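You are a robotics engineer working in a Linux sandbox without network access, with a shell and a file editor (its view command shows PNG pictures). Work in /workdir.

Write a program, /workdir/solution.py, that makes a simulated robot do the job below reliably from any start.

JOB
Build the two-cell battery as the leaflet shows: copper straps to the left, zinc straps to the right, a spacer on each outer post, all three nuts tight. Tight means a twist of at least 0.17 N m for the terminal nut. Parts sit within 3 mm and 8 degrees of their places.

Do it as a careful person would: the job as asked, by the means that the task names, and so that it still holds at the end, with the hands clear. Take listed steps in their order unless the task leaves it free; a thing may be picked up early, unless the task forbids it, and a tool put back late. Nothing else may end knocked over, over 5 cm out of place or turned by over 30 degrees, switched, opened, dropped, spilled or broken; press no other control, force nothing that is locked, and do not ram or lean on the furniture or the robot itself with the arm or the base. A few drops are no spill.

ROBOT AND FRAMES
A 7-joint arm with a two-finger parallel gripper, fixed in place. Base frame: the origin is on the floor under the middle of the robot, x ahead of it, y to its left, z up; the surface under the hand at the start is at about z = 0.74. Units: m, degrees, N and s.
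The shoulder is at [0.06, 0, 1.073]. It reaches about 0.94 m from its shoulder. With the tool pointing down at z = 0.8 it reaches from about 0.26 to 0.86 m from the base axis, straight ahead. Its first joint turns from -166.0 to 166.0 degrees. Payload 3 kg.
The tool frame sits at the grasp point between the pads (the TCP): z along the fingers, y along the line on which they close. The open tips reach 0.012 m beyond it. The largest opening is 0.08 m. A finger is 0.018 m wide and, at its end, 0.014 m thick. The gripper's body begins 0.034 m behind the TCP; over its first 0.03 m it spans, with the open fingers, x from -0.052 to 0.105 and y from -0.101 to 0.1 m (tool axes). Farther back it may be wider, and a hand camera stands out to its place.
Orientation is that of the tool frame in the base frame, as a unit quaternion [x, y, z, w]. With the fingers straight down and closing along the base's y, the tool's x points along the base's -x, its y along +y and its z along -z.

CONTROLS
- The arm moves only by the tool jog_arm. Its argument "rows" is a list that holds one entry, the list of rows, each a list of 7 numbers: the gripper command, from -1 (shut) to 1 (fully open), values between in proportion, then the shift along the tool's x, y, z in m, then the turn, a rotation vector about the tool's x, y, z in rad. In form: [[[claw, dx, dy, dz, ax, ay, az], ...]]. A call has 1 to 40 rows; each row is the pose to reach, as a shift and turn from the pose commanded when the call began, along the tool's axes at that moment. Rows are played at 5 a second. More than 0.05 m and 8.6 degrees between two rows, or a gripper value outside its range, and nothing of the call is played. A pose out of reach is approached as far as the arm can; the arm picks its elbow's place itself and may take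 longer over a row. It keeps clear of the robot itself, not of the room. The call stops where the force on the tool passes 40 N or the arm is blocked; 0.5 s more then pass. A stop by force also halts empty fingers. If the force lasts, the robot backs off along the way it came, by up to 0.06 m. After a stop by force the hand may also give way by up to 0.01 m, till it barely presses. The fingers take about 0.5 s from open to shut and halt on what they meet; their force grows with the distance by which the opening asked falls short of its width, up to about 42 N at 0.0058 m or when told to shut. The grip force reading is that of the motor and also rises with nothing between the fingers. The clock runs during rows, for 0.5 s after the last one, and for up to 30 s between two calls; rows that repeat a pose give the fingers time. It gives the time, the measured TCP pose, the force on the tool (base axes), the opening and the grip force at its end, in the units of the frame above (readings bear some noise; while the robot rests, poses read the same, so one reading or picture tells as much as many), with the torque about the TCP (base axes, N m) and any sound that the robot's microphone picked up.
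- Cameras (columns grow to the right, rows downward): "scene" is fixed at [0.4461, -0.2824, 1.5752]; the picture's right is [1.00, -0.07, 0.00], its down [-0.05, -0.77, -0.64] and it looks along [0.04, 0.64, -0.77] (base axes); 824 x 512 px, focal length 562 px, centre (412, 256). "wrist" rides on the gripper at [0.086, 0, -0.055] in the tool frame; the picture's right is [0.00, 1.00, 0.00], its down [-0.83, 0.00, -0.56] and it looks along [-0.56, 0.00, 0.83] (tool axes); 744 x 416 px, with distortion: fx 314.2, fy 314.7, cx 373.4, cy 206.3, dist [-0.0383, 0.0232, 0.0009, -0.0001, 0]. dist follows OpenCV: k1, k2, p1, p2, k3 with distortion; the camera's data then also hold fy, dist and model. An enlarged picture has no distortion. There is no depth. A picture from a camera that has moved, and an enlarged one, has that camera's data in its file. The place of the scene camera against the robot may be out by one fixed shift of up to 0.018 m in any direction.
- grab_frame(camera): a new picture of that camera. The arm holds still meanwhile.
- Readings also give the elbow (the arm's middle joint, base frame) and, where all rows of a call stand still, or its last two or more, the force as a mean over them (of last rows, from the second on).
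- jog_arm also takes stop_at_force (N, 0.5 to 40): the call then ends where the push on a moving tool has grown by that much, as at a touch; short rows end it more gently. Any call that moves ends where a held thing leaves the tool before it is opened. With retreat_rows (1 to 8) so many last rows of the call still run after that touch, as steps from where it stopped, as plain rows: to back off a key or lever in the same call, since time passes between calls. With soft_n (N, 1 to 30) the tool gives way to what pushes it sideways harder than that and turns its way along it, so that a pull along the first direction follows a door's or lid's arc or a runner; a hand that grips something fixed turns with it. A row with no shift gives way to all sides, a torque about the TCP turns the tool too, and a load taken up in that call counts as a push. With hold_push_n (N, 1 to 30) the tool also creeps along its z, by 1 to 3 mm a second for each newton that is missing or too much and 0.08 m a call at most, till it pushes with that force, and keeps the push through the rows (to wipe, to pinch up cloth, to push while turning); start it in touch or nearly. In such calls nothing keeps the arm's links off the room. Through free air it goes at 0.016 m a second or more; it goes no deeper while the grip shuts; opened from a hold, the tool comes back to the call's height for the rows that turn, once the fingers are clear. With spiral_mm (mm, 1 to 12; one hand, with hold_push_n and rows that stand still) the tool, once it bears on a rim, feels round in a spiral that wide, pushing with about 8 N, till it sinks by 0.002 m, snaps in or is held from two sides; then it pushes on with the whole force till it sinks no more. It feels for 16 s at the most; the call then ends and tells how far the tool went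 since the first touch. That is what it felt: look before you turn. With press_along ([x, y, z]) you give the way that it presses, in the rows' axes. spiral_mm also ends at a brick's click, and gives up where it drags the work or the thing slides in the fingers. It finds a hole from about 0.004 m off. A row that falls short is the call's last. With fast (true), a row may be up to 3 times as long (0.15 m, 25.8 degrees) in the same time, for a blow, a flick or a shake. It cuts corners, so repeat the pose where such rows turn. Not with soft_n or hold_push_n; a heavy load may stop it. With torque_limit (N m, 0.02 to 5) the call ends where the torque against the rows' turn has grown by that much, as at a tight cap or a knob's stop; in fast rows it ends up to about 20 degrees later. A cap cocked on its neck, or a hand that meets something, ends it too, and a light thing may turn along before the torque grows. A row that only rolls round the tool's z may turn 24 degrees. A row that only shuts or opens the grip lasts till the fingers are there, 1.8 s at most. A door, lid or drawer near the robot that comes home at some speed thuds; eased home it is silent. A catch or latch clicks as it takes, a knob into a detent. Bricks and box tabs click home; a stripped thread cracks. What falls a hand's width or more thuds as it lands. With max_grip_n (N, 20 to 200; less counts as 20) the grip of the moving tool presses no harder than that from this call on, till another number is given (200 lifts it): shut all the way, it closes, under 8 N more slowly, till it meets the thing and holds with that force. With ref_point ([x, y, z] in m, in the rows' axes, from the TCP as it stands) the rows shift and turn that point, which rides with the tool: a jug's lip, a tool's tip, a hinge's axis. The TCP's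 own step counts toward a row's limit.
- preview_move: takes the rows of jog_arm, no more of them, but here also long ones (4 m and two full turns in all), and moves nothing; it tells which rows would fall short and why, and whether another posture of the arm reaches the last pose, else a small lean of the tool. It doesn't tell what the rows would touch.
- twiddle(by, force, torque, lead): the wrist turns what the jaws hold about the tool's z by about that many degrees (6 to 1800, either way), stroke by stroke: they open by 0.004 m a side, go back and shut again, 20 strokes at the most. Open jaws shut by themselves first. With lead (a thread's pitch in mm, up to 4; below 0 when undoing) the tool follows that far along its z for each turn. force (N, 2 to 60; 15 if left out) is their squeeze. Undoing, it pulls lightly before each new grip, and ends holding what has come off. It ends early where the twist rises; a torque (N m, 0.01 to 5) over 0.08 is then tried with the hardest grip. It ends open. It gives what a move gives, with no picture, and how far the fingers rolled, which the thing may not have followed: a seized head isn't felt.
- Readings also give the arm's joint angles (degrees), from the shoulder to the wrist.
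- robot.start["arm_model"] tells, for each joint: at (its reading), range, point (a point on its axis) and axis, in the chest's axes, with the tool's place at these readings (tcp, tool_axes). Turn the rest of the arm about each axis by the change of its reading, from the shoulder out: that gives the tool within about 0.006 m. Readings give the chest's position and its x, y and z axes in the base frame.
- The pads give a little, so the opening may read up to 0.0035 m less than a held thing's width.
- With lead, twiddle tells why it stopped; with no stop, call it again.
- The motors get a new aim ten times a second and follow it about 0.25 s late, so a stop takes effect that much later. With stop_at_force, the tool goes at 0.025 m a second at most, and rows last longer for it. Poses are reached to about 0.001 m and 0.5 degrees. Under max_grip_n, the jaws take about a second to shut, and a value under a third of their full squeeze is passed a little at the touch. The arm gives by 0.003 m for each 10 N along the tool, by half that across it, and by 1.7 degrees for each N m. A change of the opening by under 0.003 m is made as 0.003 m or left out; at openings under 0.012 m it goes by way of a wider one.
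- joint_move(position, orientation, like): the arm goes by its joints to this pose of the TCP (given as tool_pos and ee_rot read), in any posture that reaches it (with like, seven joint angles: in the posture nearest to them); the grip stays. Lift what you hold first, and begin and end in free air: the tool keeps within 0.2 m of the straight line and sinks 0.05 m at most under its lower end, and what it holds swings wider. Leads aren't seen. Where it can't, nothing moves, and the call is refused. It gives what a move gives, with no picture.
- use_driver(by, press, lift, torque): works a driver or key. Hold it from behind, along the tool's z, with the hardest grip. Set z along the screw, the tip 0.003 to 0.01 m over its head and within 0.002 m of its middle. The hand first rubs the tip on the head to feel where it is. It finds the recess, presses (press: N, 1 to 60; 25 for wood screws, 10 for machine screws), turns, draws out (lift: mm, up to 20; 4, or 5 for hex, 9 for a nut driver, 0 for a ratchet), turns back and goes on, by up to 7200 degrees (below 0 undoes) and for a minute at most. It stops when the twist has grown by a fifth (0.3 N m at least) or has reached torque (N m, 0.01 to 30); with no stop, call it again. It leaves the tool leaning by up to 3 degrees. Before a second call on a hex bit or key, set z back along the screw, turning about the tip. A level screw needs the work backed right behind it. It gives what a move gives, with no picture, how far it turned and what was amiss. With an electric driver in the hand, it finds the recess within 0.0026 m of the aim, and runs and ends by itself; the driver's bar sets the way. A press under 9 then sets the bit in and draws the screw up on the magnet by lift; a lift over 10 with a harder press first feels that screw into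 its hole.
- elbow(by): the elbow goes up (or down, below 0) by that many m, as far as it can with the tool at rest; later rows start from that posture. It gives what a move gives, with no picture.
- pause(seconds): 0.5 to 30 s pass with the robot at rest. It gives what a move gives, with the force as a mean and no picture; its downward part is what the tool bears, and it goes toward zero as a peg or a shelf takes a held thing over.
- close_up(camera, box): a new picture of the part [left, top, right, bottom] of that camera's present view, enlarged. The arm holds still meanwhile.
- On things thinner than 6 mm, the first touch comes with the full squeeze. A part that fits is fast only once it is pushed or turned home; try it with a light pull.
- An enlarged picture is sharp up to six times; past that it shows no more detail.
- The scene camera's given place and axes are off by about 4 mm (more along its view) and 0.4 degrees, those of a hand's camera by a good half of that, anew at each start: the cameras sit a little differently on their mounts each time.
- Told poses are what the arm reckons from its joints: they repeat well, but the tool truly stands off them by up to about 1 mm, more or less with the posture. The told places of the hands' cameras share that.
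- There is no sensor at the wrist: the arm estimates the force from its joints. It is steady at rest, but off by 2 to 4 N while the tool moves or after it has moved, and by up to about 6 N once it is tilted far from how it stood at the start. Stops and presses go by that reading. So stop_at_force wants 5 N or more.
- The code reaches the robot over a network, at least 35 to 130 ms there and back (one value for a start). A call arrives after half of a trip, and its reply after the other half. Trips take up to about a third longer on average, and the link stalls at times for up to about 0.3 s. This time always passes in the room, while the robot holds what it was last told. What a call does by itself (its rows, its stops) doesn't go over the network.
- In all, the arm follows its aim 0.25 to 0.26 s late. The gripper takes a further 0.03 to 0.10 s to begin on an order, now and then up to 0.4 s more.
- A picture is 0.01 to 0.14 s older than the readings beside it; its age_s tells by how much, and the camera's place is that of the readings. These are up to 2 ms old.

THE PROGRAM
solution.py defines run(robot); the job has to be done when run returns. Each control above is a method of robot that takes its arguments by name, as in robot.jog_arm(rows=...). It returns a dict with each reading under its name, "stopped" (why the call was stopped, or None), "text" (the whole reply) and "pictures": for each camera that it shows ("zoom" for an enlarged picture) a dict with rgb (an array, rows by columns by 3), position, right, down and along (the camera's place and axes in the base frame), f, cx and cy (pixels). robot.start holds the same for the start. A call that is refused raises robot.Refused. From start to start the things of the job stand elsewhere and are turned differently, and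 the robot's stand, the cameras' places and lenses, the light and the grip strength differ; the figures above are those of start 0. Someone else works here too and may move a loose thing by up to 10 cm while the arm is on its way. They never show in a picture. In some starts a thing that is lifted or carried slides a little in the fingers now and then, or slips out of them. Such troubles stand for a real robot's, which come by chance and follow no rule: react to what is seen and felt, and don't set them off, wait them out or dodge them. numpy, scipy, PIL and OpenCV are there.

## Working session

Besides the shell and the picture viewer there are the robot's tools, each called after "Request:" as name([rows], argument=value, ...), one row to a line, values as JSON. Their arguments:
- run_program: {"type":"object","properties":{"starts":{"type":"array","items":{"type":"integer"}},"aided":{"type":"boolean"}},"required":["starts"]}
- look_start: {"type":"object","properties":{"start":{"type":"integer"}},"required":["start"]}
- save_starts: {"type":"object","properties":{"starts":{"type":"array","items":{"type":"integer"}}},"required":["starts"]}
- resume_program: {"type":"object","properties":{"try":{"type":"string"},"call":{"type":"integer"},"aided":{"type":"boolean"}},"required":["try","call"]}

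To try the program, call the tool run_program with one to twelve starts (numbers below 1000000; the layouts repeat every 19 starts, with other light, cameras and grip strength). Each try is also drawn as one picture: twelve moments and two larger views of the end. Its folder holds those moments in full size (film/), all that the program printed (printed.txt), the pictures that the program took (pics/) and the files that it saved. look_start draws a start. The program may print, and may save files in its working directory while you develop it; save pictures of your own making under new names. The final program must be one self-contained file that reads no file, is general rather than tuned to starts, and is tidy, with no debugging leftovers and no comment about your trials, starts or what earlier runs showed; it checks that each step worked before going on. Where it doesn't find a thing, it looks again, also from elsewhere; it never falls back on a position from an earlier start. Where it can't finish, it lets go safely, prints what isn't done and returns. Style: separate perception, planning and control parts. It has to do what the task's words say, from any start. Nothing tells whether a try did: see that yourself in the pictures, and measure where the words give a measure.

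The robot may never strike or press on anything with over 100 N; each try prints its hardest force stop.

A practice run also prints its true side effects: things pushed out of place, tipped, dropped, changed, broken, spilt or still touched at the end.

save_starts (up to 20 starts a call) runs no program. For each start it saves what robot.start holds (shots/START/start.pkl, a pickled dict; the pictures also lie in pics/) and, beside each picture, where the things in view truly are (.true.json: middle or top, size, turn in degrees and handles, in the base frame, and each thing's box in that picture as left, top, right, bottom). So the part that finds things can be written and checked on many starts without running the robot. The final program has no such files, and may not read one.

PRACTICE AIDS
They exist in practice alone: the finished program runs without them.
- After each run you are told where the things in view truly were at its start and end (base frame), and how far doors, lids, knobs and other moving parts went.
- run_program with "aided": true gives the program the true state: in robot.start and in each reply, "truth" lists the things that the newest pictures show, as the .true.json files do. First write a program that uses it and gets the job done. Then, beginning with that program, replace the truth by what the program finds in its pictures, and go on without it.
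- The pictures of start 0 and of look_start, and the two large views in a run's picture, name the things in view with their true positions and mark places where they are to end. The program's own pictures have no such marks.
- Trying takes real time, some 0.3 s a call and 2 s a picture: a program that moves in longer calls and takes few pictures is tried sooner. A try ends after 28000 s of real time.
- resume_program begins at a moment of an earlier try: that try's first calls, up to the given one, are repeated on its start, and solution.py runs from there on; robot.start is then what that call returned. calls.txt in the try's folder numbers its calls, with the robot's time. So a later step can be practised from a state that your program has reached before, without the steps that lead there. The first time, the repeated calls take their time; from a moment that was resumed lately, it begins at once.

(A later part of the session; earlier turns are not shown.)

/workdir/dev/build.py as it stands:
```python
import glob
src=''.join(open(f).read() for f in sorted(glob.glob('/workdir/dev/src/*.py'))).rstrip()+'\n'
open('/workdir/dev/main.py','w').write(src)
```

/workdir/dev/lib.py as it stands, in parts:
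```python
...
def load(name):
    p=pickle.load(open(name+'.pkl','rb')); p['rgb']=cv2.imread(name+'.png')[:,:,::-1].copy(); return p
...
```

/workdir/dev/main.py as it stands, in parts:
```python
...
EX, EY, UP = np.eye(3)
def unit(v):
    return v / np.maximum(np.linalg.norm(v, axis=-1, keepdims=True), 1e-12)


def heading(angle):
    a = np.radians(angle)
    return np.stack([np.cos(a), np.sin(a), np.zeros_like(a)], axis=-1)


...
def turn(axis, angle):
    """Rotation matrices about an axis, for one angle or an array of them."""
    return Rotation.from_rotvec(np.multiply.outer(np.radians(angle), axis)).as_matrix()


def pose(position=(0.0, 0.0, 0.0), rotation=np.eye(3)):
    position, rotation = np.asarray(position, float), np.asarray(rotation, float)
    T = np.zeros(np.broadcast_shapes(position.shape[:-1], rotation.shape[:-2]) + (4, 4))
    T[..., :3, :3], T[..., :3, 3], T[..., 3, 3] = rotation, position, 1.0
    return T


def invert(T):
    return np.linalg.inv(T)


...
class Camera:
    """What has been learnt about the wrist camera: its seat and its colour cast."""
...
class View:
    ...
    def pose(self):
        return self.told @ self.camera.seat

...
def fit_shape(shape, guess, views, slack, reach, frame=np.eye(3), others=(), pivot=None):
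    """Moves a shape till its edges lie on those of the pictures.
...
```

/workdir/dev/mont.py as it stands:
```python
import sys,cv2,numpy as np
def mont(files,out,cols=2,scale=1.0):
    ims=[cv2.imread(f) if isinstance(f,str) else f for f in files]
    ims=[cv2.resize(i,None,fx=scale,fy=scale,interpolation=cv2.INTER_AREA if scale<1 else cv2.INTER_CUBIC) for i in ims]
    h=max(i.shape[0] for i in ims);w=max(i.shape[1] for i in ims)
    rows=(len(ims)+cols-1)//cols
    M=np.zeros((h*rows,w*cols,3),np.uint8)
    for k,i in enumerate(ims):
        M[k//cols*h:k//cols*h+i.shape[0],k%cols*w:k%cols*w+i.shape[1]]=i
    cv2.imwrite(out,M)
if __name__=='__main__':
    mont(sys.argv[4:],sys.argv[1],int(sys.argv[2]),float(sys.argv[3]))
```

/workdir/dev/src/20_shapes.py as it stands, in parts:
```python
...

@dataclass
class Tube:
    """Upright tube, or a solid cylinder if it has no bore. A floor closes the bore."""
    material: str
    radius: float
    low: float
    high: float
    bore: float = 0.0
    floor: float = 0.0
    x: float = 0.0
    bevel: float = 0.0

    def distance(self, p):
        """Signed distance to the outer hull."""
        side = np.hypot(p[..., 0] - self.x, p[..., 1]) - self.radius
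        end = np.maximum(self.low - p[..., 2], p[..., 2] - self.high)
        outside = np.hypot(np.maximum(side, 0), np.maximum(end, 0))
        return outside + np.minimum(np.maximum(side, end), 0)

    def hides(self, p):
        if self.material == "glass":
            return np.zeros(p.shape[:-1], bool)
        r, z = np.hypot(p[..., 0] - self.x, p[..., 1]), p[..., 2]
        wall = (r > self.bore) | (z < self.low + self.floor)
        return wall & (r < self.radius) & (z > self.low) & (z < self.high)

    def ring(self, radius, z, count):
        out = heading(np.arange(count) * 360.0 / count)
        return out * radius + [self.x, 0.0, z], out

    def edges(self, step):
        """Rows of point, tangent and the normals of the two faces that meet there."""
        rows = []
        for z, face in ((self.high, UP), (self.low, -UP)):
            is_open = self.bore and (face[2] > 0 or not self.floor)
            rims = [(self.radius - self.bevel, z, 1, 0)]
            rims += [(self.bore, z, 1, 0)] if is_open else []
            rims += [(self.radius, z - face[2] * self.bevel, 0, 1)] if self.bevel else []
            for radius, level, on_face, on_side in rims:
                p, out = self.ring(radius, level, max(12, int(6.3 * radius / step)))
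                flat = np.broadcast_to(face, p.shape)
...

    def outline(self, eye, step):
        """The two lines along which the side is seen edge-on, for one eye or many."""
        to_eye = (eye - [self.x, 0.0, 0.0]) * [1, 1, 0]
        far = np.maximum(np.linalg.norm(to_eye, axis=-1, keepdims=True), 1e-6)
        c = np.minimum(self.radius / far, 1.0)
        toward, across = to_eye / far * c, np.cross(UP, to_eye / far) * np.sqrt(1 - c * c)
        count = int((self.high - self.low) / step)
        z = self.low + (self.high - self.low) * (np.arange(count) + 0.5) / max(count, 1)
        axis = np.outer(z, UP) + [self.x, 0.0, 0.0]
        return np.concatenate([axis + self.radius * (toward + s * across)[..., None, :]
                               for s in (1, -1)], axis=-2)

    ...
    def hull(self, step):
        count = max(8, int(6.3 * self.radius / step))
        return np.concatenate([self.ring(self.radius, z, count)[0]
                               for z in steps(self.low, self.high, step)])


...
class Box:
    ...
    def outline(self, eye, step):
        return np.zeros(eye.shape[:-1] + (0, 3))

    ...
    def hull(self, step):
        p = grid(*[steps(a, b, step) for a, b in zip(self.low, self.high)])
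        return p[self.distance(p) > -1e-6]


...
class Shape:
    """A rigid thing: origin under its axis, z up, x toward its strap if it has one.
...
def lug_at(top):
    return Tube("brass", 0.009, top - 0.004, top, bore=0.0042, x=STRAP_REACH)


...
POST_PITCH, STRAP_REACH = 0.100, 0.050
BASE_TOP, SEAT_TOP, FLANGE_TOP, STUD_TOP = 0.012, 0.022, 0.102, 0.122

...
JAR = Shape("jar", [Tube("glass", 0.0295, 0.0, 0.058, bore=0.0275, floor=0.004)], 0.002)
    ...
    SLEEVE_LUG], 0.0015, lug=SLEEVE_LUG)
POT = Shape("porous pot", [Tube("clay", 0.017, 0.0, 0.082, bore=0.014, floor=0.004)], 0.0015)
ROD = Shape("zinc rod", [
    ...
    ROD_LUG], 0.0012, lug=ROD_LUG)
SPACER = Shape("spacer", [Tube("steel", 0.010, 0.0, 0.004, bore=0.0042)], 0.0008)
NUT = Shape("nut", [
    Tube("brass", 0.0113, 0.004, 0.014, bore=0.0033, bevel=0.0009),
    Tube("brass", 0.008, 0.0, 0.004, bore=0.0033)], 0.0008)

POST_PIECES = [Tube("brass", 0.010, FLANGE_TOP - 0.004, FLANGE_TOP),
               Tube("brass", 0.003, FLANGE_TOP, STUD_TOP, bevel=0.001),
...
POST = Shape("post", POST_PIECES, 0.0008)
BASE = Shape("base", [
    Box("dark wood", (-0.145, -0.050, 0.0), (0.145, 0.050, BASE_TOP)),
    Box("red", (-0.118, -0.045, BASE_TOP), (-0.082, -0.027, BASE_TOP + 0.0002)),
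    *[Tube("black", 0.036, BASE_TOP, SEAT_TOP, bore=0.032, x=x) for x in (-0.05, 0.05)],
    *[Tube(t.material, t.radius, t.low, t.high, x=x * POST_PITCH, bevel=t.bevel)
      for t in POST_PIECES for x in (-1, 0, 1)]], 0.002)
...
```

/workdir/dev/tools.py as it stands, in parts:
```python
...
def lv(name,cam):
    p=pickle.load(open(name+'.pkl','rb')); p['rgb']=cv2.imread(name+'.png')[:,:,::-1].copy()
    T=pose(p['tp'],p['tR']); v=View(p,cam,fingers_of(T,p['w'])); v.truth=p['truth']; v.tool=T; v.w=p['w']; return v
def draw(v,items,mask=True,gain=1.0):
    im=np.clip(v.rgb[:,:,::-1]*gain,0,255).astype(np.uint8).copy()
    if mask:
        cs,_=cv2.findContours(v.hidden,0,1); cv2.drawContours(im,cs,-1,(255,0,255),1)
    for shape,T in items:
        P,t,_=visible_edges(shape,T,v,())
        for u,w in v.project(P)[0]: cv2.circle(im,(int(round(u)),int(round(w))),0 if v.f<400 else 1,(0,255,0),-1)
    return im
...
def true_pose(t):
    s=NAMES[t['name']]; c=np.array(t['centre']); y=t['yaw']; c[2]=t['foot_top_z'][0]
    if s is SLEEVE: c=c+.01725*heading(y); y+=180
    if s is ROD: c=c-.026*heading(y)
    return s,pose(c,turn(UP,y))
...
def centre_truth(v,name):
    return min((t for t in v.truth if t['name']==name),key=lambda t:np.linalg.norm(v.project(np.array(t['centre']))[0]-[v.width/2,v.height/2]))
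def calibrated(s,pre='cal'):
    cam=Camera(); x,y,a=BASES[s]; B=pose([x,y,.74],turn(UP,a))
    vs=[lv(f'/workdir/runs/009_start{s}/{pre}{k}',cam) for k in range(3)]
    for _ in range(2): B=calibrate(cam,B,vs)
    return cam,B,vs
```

View /tmp/a.png

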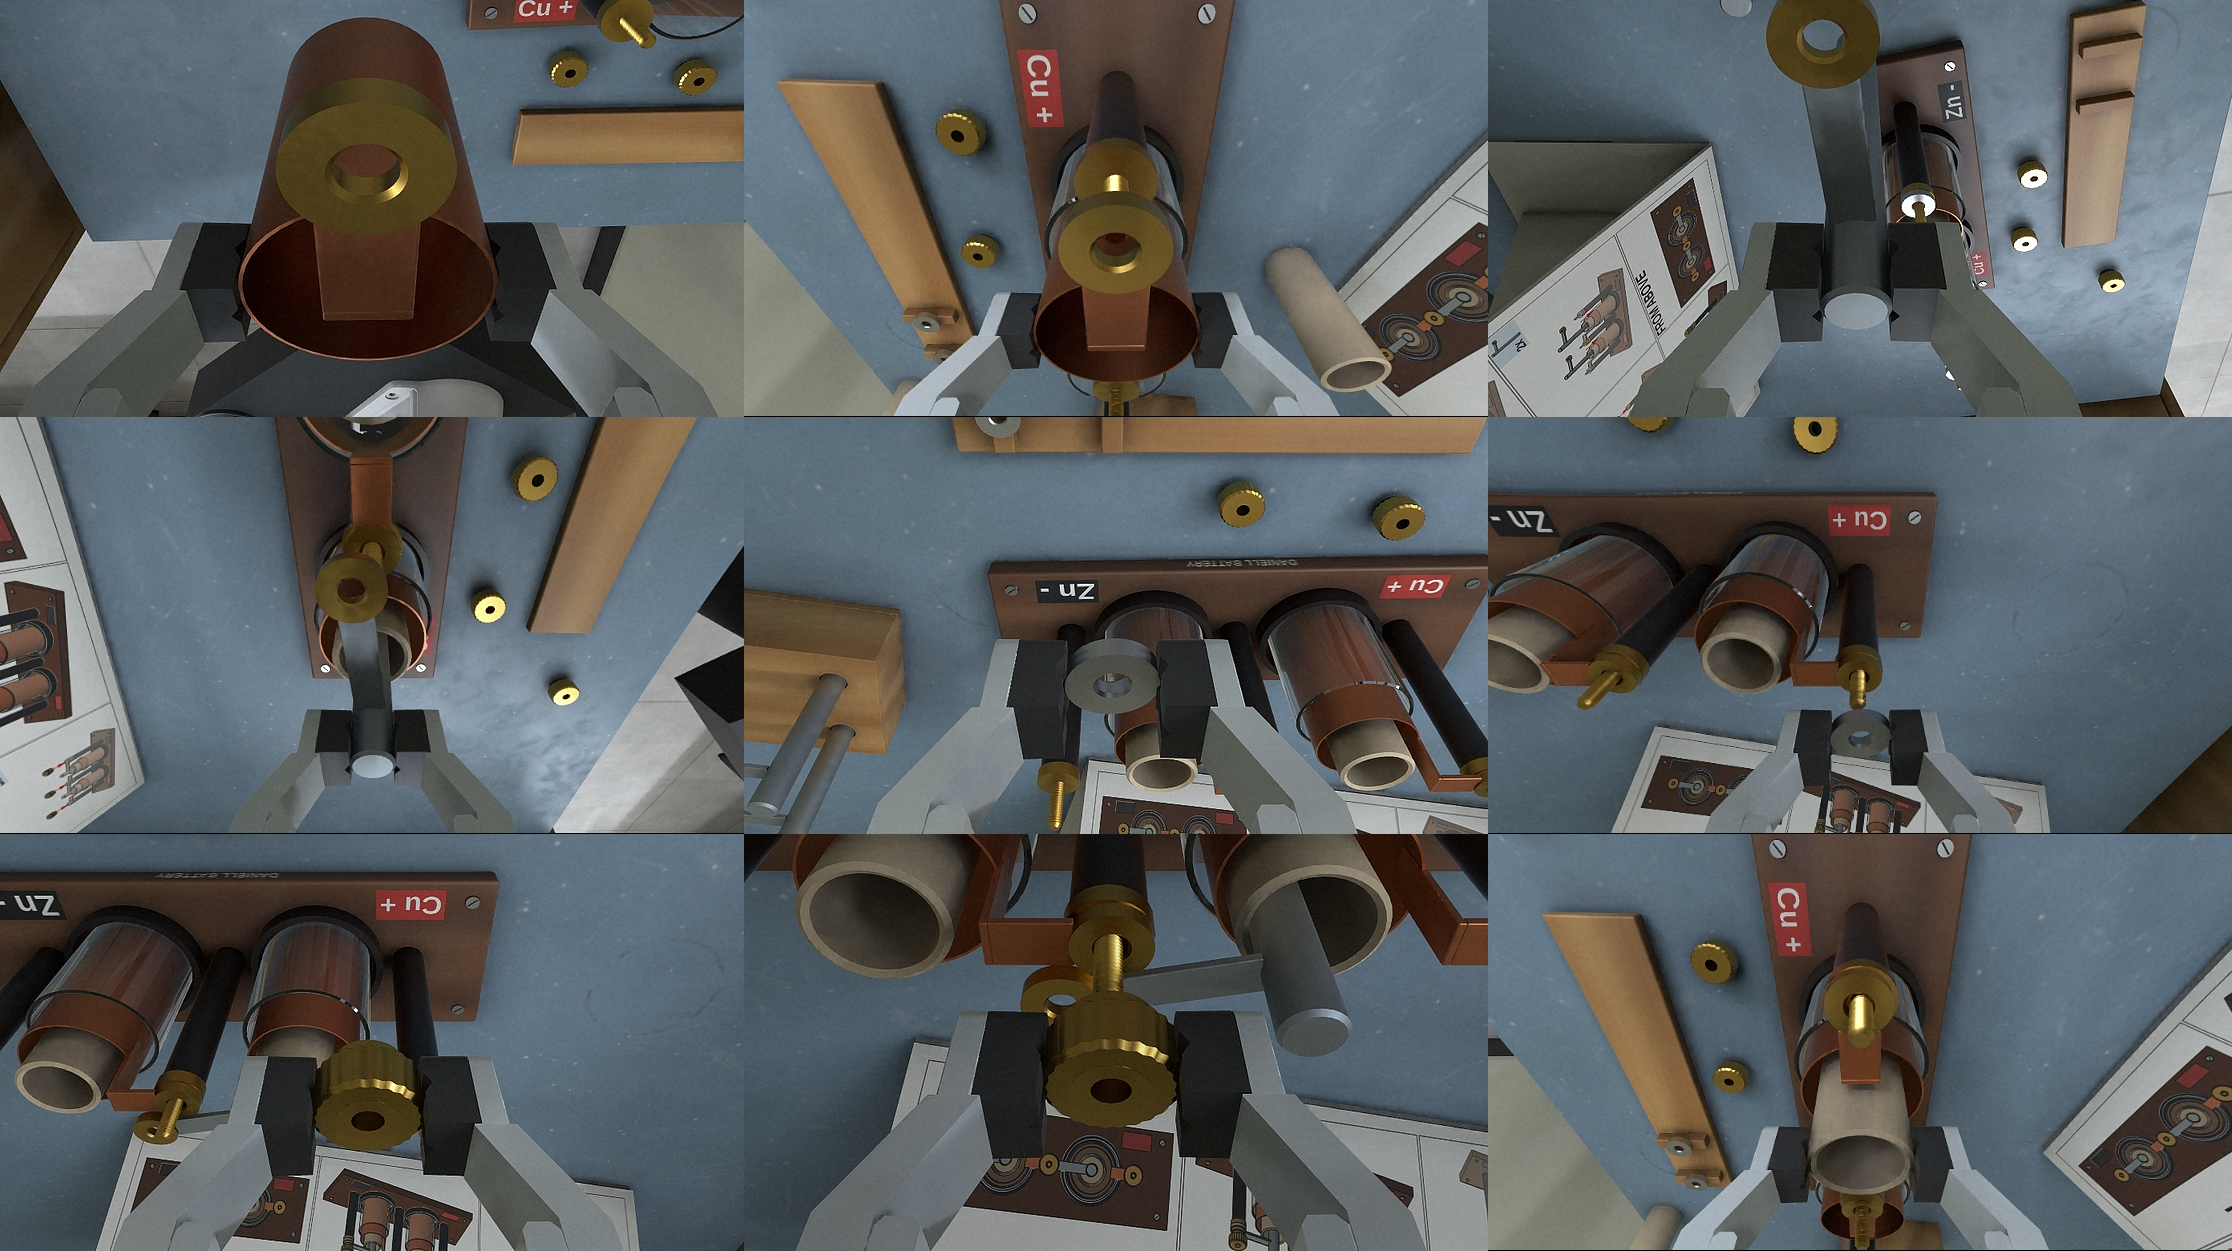

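```bash
cd /workdir; python - <<'E'
import sys; sys.path.insert(0,'/workdir/dev')
from tools import *
ims=[cv2.imread(f'runs/004_start0/{n}.png') for n in ('b0m','b1l','b2r','rod0z','sl0z')]+[cv2.resize(cv2.imread('runs/009_start9/p_pot_0.png')[170:360,220:540],None,fx=2.2,fy=2.2,interpolation=cv2.INTER_CUBIC)]
print([i.shape for i in ims])
mont(ims,'/tmp/a.png',3,.9)
E
```

```text
[(417, 744, 3), (417, 744, 3), (417, 744, 3), (417, 744, 3), (417, 744, 3), (418, 704, 3)]
```

View /tmp/a.png

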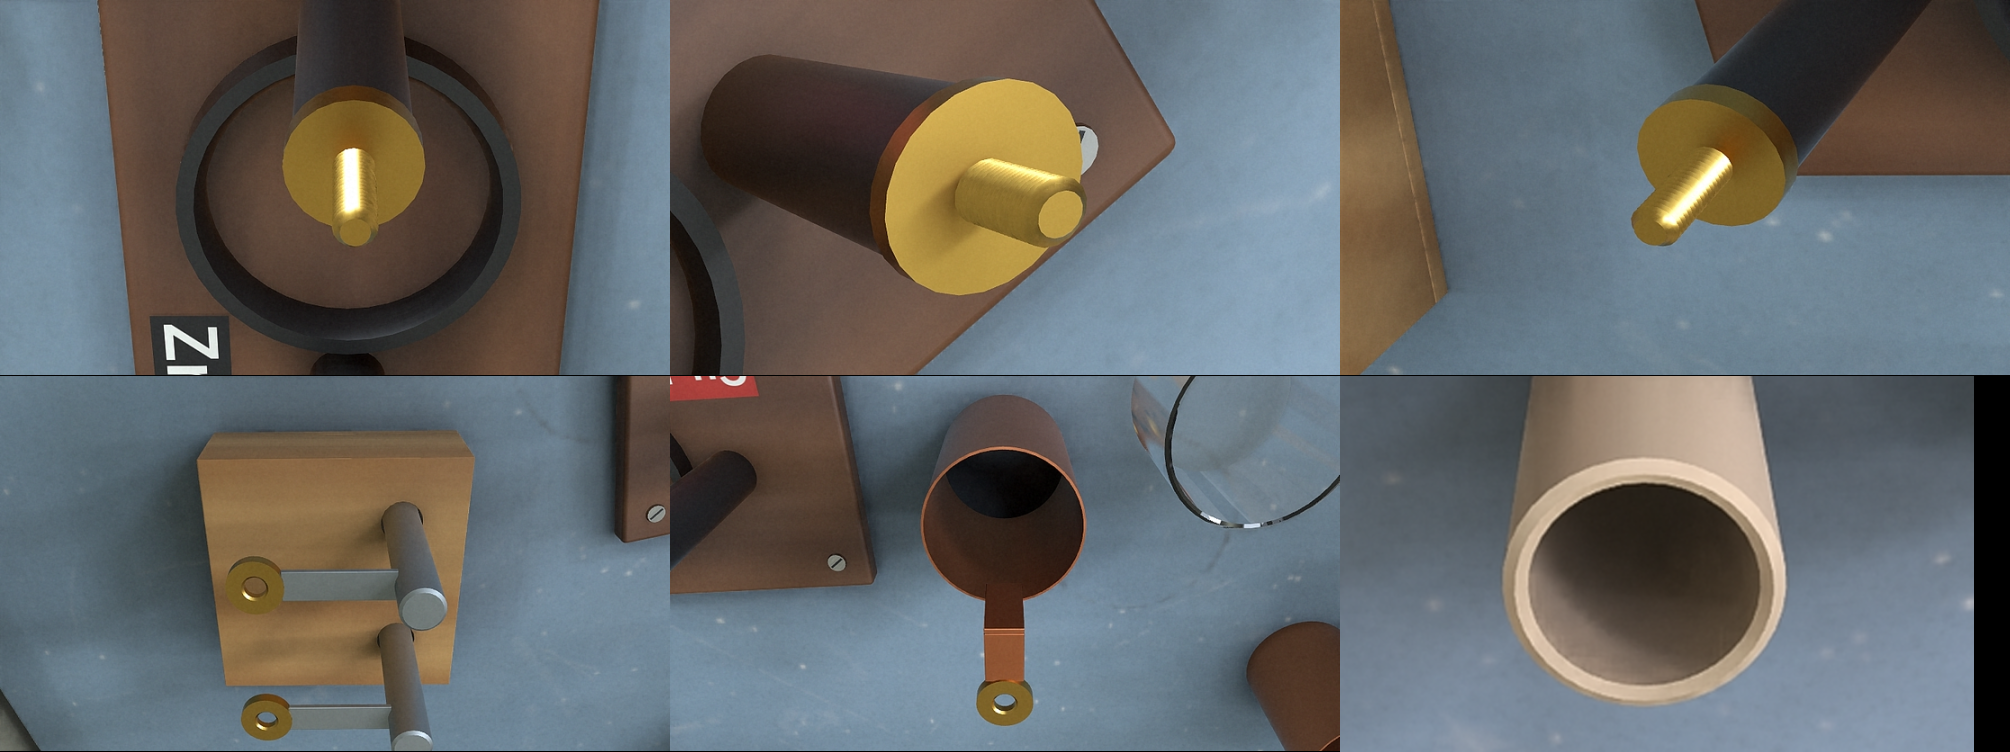

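```bash
cd /workdir; python - <<'E'
p='dev/src/20_shapes.py'; s=open(p).read()
a=s.index('@dataclass\nclass Tube'); b=s.index('    def outline(self, eye, step):\n        """The two')
s=s[:a]+'''@dataclass
class Tube:
    """Upright tube, or a solid cylinder if it has no bore. A floor closes the bore.

    Bevel and sink are the chamfers of its outer and inner rims.
    """
    material: str
    radius: float
    low: float
    high: float
    bore: float = 0.0
    floor: float = 0.0
    x: float = 0.0
    bevel: float = 0.0
    sink: float = 0.0

    def distance(self, p):
        """Signed distance to the outer hull."""
        side = np.hypot(p[..., 0] - self.x, p[..., 1]) - self.radius
        end = np.maximum(self.low - p[..., 2], p[..., 2] - self.high)
        outside = np.hypot(np.maximum(side, 0), np.maximum(end, 0))
        return outside + np.minimum(np.maximum(side, end), 0)

    def hides(self, p):
        if self.material == "glass":
            return np.zeros(p.shape[:-1], bool)
        r, z = np.hypot(p[..., 0] - self.x, p[..., 1]), p[..., 2]
        deep = np.minimum(z - self.low, self.high - z)
        wall = (r > self.bore + np.maximum(self.sink - deep, 0)) | (z < self.low + self.floor)
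        return wall & (deep > 0) & (r < self.radius - np.maximum(self.bevel - deep, 0))

    def ring(self, radius, z, count):
        out = heading(np.arange(count) * 360.0 / count)
        return out * radius + [self.x, 0.0, z], out

    def edges(self, step):
        """Rows of point, tangent and the normals of the two faces that meet there."""
        corners = []
        for z, up in ((self.high, 1), (self.low, -1)):
            rims = [(self.radius, self.bevel, 1)]
            if self.bore and (up > 0 or not self.floor):
                rims.append((self.bore, self.sink, -1))
            for radius, cut, side in rims:
                if cut:
                    corners.append((radius - side * cut, z, (0, up), (side, up)))
                    corners.append((radius, z - up * cut, (side, up), (side, 0)))
                else:
                    corners.append((radius, z, (0, up), (side, 0)))
        rows = []
        for radius, z, *normals in corners:
            p, out = self.ring(radius, z, max(10, int(6.3 * radius / step)))
            faces = [unit(side * out + up * UP) for side, up in normals]
            rows.append(np.stack([p, np.cross(UP, out), *faces], axis=1))
        return np.concatenate(rows)

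'''+s[b:]
s=s.replace('bore=0.0042, x=STRAP_REACH)','bore=0.0034, sink=0.0008, x=STRAP_REACH)')
s=s.replace('Tube("steel", 0.010, 0.0, 0.004, bore=0.0042)','Tube("steel", 0.010, 0.0, 0.004, bore=0.0034, sink=0.0008)')
s=s.replace('0.0113, 0.004, 0.014, bore=0.0033, bevel=0.0009','0.0115, 0.004, 0.014, bore=0.0033, bevel=0.001')
s=s.replace('bore=0.014, floor=0.004)','bore=0.014, floor=0.004, sink=0.0015)')
open(p,'w').write(s)
E
cat > /tmp/t4.py <<'E'
import sys; sys.path.insert(0,'/workdir/dev')
from tools import *
import copy
def scan(shape,cases,params,slack):
    # params: list of (label, fn(pieces,value), values)
    for label,fn,vals in params:
        out=[]
        for val in vals:
            ps=copy.deepcopy(shape.pieces); fn(ps,val*1e-3); sh=Shape(shape.name,ps,shape.step)
            out.append(np.mean([fit_shape(sh,T,vs,slack,.0015,others=oth).quality for T,vs,oth in cases]))
        best=vals[int(np.argmax(out))]
        print(shape.name,label,' '.join('%g:%.3f'%a for a in zip(vals,out)),'=>',best,flush=True)
        ps=copy.deepcopy(shape.pieces); fn(ps,best*1e-3); shape=Shape(shape.name,ps,shape.step)
    return shape
def A(i,name): return lambda ps,v: setattr(ps[i],name,v)
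def Bx(i,name,k,sym=False):
    def f(ps,v):
        x=list(getattr(ps[i],name)); x[k]=v; setattr(ps[i],name,tuple(x))
        if sym: x=list(ps[i].low); x[k]=-v; ps[i].low=tuple(x)
    return f
cam=Camera(); B=pose([.5636,.311,.74],turn(UP,-45))
vs=[lv(f'runs/004_start0/b{k}',cam) for k in range(5)]
print([('dist' in pickle.load(open(f'runs/004_start0/b{k}.pkl','rb'))) for k in range(5)])
vz=[lv(f'runs/004_start0/b{k}{c}',cam) for k in range(5) for c in 'lmr']
cases=[]
for v,c in zip(vz,'lmr'*5):
    T=B@pose([.1*('lmr'.index(c)-1),0,0]); r=fit_shape(POST,T,[v],[.003,.003,.002,.1,.1,.1],.006); print(np.round((r.pose[:3,3]-T[:3,3])*1e3,1),round(r.quality,2),round(r.seen,2),round(v.f))
    if r.seen>.5 and r.quality>.4: cases.append((r.pose,[v],()))
scan(POST,cases[:8],[('studtop',A(1,'high'),[120,121,121.5,122,122.5,123,124]),('bevel',A(1,'bevel'),[.8,1,1.2,1.4,1.6]),('studr',A(1,'radius'),[2.8,2.9,3,3.1]),('flr',A(0,'radius'),[9.8,9.9,10,10.1,10.2]),('fllow',A(0,'low'),[97,98,99]),('pil',A(2,'radius'),[8.5,8.8,9,9.3,9.5,10])],[.001,.001,.002,.1,.1,.1])
E
python /tmp/t4.py
```

```text
[True, True, True, True, True]
[0. 0. 0.] 0.0 0.0 1886
[ 0.9 -2.5 -2.5] 0.65 0.73 1538
[ 1.9 -3.2 -3.2] 0.61 0.56 1999
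[ 2.9 -1.1 -3.5] 0.84 0.93 1645
[ 2.8 -1.3 -2.9] 0.65 0.76 1533
[ 3.3 -1.5 -2.8] 0.62 0.58 1877
[ 2.7  1.7 -4.2] 0.76 0.87 1499
[ 2.8  1.1 -3.5] 0.73 0.78 1535
[ 3.   0.8 -3.2] 0.65 0.73 1532
[ 0.9  2.2 -2.3] 0.63 0.63 1853
[ 1.1  2.8 -3.1] 0.79 0.76 1548
[ 1.4  2.7 -3.2] 0.74 0.92 1337
[-0.4  1.9 -1.7] 0.68 0.56 1999
[-1.   2.4 -2.8] 0.78 0.73 1536
[0. 0. 0.] 0.0 0.0 1880
post studtop 120:0.701 121:0.732 121.5:0.716 122:0.688 122.5:0.677 123:0.675 124:0.665 => 121
post bevel 0.8:0.722 1:0.732 1.2:0.724 1.4:0.710 1.6:0.706 => 1
post studr 2.8:0.690 2.9:0.720 3:0.732 3.1:0.714 => 3
post flr 9.8:0.660 9.9:0.707 10:0.732 10.1:0.739 10.2:0.726 => 10.1
post fllow 97:0.803 98:0.739 99:0.708 => 97
post pil 8.5:0.637 8.8:0.721 9:0.803 9.3:0.699 9.5:0.610 10:0.466 => 9
```

```bash
cd /workdir; sed -i 's/0.012, 0.022, 0.102, 0.122/0.012, 0.022, 0.102, 0.121/; s/FLANGE_TOP - 0.004/FLANGE_TOP - 0.005/g' dev/src/20_shapes.py
python - <<'E'
s=open('/tmp/t4.py').read(); open('/tmp/scan.py','w').write(s[:s.index('cam=Camera()')])
E
cat > /tmp/t5.py <<'E'
exec(open('/tmp/scan.py').read())
C={s:calibrated(s) for s in (1,7,9,14)}
def both(f,g): return lambda ps,v:(f(ps,v),g(ps,v))
cases=[]
for s in (7,9):
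    cam,B,vs=C[s]
    for k in (0,1): 
        v=lv(f'runs/009_start{s}/calz{k}',cam); cases.append((fit_shape(BASE,B,[v],[.002,.002,.002,.2,.2,.3],.004).pose,[v],()))
sl=[.001,.001,.001,.1,.1,.1]
scan(BASE,cases,[('seat top',both(A(2,'high'),A(3,'high')),[19,20,21,22,23]),('seat r',both(A(2,'radius'),A(3,'radius')),[35,35.5,36,36.5]),('seat bore',both(A(2,'bore'),A(3,'bore')),[31,31.5,32,32.5]),
 ('bx',Bx(0,'high',0,True),[144,144.5,145,145.5,146]),('by',Bx(0,'high',1,True),[49,49.5,50,50.5]),('lx0',Bx(1,'low',0),[-120,-119,-118,-117,-116]),('lx1',Bx(1,'high',0),[-84,-83,-82,-81,-80]),('ly0',Bx(1,'low',1),[-47,-46,-45,-44,-43]),('ly1',Bx(1,'high',1),[-29,-28,-27,-26,-25])],sl)
def pc(part):
    out=[]
    for s in C:
        f=f'runs/009_start{s}/p_{part}_0'
        if not glob.glob(f+'.png'): continue
        v=lv(f,C[s][0]); sh,T=true_pose(centre_truth(v,KEY[part])); oth=[true_pose(t) for t in v.truth if t['name']=='rod block']
        out.append((fit_shape(sh,T,[v],[.004,.004,.0001,.1,.1,4],.008,others=oth).pose,[v],oth))
    return out
sl=[.001,.001,.0005,.1,.1,.5]
scan(NUT,pc('nut'),[('r',A(0,'radius'),[11.2,11.3,11.4,11.5,11.6]),('bev',A(0,'bevel'),[.7,.8,.9,1,1.1]),('bore',both(A(0,'bore'),A(1,'bore')),[3.1,3.2,3.3,3.4]),('low',both(A(0,'low'),A(1,'high')),[2,3,4,5])],sl)
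scan(JAR,pc('jar'),[('r',A(0,'radius'),[29.3,29.5,29.7]),('bore',A(0,'bore'),[27.3,27.5,27.7,27.9])],sl)
scan(POT,pc('pot'),[('r',A(0,'radius'),[16.8,17,17.2]),('bore',A(0,'bore'),[13.8,14,14.2]),('sink',A(0,'sink'),[1.2,1.5,1.8])],sl)
scan(SPACER,pc('washer'),[('r',A(0,'radius'),[9.9,10,10.1]),('bore',A(0,'bore'),[3.3,3.4,3.5]),('sink',A(0,'sink'),[.6,.8,1])],sl)
E
python /tmp/t5.py
```

```text
base seat top 19:0.671 20:0.704 21:0.734 22:0.767 23:0.778 => 23
base seat r 35:0.642 35.5:0.724 36:0.778 36.5:0.716 => 36
base seat bore 31:0.684 31.5:0.724 32:0.778 32.5:0.749 => 32
base bx 144:0.773 144.5:0.779 145:0.778 145.5:0.771 146:0.770 => 144.5
base by 49:0.735 49.5:0.802 50:0.779 50.5:0.721 => 49.5
base lx0 -120:0.799 -119:0.801 -118:0.802 -117:0.800 -116:0.801 => -118
base lx1 -84:0.799 -83:0.799 -82:0.802 -81:0.798 -80:0.798 => -82
base ly0 -47:0.795 -46:0.795 -45:0.802 -44:0.796 -43:0.796 => -45
base ly1 -29:0.797 -28:0.797 -27:0.802 -26:0.798 -25:0.796 => -27
nut r 11.2:0.474 11.3:0.604 11.4:0.700 11.5:0.723 11.6:0.724 => 11.6
nut bev 0.7:0.602 0.8:0.660 0.9:0.705 1:0.724 1.1:0.716 => 1
nut bore 3.1:0.693 3.2:0.712 3.3:0.724 3.4:0.716 => 3.3
nut low 2:0.664 3:0.694 4:0.724 5:0.681 => 4
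jar r 29.3:0.757 29.5:0.734 29.7:0.680 => 29.3
jar bore 27.3:0.728 27.5:0.757 27.7:0.750 27.9:0.724 => 27.5
porous pot r 16.8:0.672 17:0.712 17.2:0.713 => 17.2
porous pot bore 13.8:0.670 14:0.713 14.2:0.714 => 14.2
porous pot sink 1.2:0.710 1.5:0.714 1.8:0.671 => 1.5
spacer r 9.9:0.809 10:0.844 10.1:0.849 => 10.1
spacer bore 3.3:0.812 3.4:0.849 3.5:0.822 => 3.4
spacer sink 0.6:0.798 0.8:0.849 1:0.785 => 0.8
```

```bash
cd /workdir; python - <<'E'
import pickle,glob
for f in sorted(glob.glob('runs/004_start0/*z.pkl')+glob.glob('runs/006_start0/*_held.pkl')):
    p=pickle.load(open(f,'rb')); print(f,round(p['f']),'dist' in p,p['truth'] is not None and len(p['truth']))
E
grep -n -i "preview" -r runs/*/solution.py | head; grep -h -i -A3 "fall short\|falls short\|preview" runs/*/printed.txt runs/*/log.txt | cut -c1-600 | head -40
```

```text
runs/004_start0/jar0z.pkl 872 False 16
runs/004_start0/nut0z.pkl 1574 False 14
runs/004_start0/rod0z.pkl 694 False 15
runs/004_start0/rod1z.pkl 694 False 15
runs/004_start0/sl0z.pkl 666 False 16
runs/004_start0/sl1z.pkl 667 False 16
runs/004_start0/wa0z.pkl 1056 False 15
runs/006_start0/jar0_held.pkl 486 False 16
runs/006_start0/jar1_held.pkl 486 False 16
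runs/006_start0/nut_held.pkl 486 False 16
runs/006_start0/pot0_held.pkl 486 False 16
runs/006_start0/pot1_held.pkl 486 False 15
runs/006_start0/rod0_held.pkl 486 False 15
runs/006_start0/rod1_held.pkl 486 False 16
runs/006_start0/sl0_held.pkl 486 False 16
runs/006_start0/sl1_held.pkl 486 False 16
runs/006_start0/wa0_held.pkl 486 False 15
runs/006_start0/wa1_held.pkl 486 False 15
```

```bash
cd /workdir; cat > /tmp/t6.py <<'E'
exec(open('/tmp/scan.py').read())
C={s:calibrated(s) for s in (1,7,9,14)}
def both(*fs): return lambda ps,v:[f(ps,v) for f in fs]
cases=[]
for s in (7,9):
    cam,B,vs=C[s]
    for k in (0,1,2): 
        v=lv(f'runs/009_start{s}/calz{k}',cam); cases.append((fit_shape(BASE,B,[v],[.002,.002,.002,.2,.2,.3],.004).pose,[v],()))
sl=[.001,.001,.001,.1,.1,.1]
scan(BASE,cases,[('seat top',both(A(2,'high'),A(3,'high')),[22,23,24,25,26])],sl)
def pc(part):
    out=[]
    for s in C:
        f=f'runs/009_start{s}/p_{part}_0'
        if not glob.glob(f+'.png'): continue
        v=lv(f,C[s][0]); sh,T=true_pose(centre_truth(v,KEY[part])); oth=[true_pose(t) for t in v.truth if t['name']=='rod block']
        out.append((fit_shape(sh,T,[v],[.004,.004,.0001,.1,.1,4],.008,others=oth).pose,[v],oth))
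    return out
def held(n,sh,dz,yaw):
    v=lv(f'runs/006_start0/{n}_held',Camera()); T=v.tool@pose([0,0,dz],np.diag([1.,-1,-1]))
    r=fit_shape(sh,T,[v],[.003,.003,.003,2,2,6],.008); G=invert(v.tool)@r.pose
    print(n,G[:3,3]*1e3,np.degrees(Rotation.from_matrix(np.diag([1.,-1,-1])@G[:3,:3]).as_rotvec()),r.quality); ims.append(draw(v,[(sh,r.pose)],gain=1.5))
    return (r.pose,[v],())
ims=[]
sl=[.001,.001,.0005,.3,.3,.5]
cs=pc('sleeve')+[held('sl0',SLEEVE,.069,0),held('sl1',SLEEVE,.069,0)]
scan(SLEEVE,cs,[('r',A(0,'radius'),[24.3,24.5,24.7]),('bore',A(0,'bore'),[23.3,23.5,23.7,23.9]),('w',both(Bx(1,'high',1,True),Bx(2,'high',1,True)),[5.5,6,6.5]),
 ('top',both(Bx(1,'high',2),Bx(2,'high',2)),[87,87.5,88,88.5,89,89.5,90]),('low',Bx(2,'low',2),[86,86.5,87,87.5,88]),('x0',both(Bx(1,'low',0),Bx(2,'low',0)),[23,23.5,24,24.5]),('x1',Bx(1,'high',0),[24.5,25,25.5,26]),('lug',A(3,'radius'),[8.8,8.9,9,9.1]),('lx',A(3,'x'),[49.5,50,50.5])],sl)
cs=pc('rod')+[held('rod0',ROD,.099,0)]
scan(ROD,cs,[('r',A(0,'radius'),[6.8,7,7.2]),('bev',A(0,'bevel'),[.8,1,1.2]),('w',Bx(1,'high',1,True),[4.5,5,5.5,6]),
 ('top',Bx(1,'high',2),[88,88.5,89,89.5,90]),('low',Bx(1,'low',2),[86,86.5,87,87.5,88]),('lug',A(2,'radius'),[8.8,8.9,9,9.1]),('lx',A(2,'x'),[49.5,50,50.5])],sl)
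held('pot0',POT,.084,0); held('jar0',JAR,.058,0);held('wa0',SPACER,.0105,0);held('nut',NUT,.0155,0);held('jar1',JAR,.058,0);held('wa1',SPACER,.0105,0)
mont(ims,'/tmp/a.png',3,1)
E
python /tmp/t6.py
```

```text
base seat top 22:0.797 23:0.802 24:0.782 25:0.742 26:0.660 => 23
sl0 [ 0.2514 -1.6504 70.2682] [0.4673 0.5438 0.3302] 0.8633905018693481
sl1 [-2.4308  0.1315 71.8437] [0.0044 0.1831 0.1625] 0.8030710501396532
copper sleeve r 24.3:0.768 24.5:0.756 24.7:0.721 => 24.3
copper sleeve bore 23.3:0.742 23.5:0.768 23.7:0.776 23.9:0.766 => 23.7
copper sleeve w 5.5:0.751 6:0.776 6.5:0.739 => 6
copper sleeve top 87:0.728 87.5:0.750 88:0.768 88.5:0.776 89:0.773 89.5:0.769 90:0.742 => 88.5
copper sleeve low 86:0.766 86.5:0.771 87:0.777 87.5:0.776 88:0.769 => 87
copper sleeve x0 23:0.784 23.5:0.777 24:0.786 24.5:0.773 => 24
copper sleeve x1 24.5:0.794 25:0.786 25.5:0.781 26:0.780 => 24.5
copper sleeve lug 8.8:0.787 8.9:0.795 9:0.794 9.1:0.788 => 8.9
copper sleeve lx 49.5:0.769 50:0.795 50.5:0.788 => 50
rod0 [ -3.068   -0.5063 103.0997] [0.195  0.6218 5.7628] 0.8487889006433029
zinc rod r 6.8:0.785 7:0.807 7.2:0.768 => 7
zinc rod bev 0.8:0.799 1:0.807 1.2:0.801 => 1
zinc rod w 4.5:0.764 5:0.807 5.5:0.720 6:0.661 => 5
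zinc rod top 88:0.792 88.5:0.809 89:0.800 89.5:0.765 90:0.721 => 88.5
zinc rod low 86:0.787 86.5:0.796 87:0.811 87.5:0.808 88:0.807 => 87
zinc rod lug 8.8:0.811 8.9:0.815 9:0.811 9.1:0.797 => 8.9
zinc rod lx 49.5:0.799 50:0.815 50.5:0.809 => 50
pot0 [-2.1273  0.477  85.9433] [-0.1804 -0.2402  0.0013] 0.6616123870072299
jar0 [-2.6993  0.3437 61.3152] [0.2799 0.353  0.0104] 0.7870559531877735
wa0 [-2.2592  0.443  12.1419] [ 3.095  -0.2902 -0.0593] 0.7802076944012389
nut [-1.9843  0.4407 18.137 ] [0.0913 0.2218 0.0044] 0.7727030101468632
jar1 [-4.4184  0.3114 60.7074] [-0.0741  1.0099 -0.0296] 0.8445377107793501
wa1 [-2.2732  0.4392 12.7476] [-0.9616 -0.1992 -0.0327] 0.7805303174968677
```

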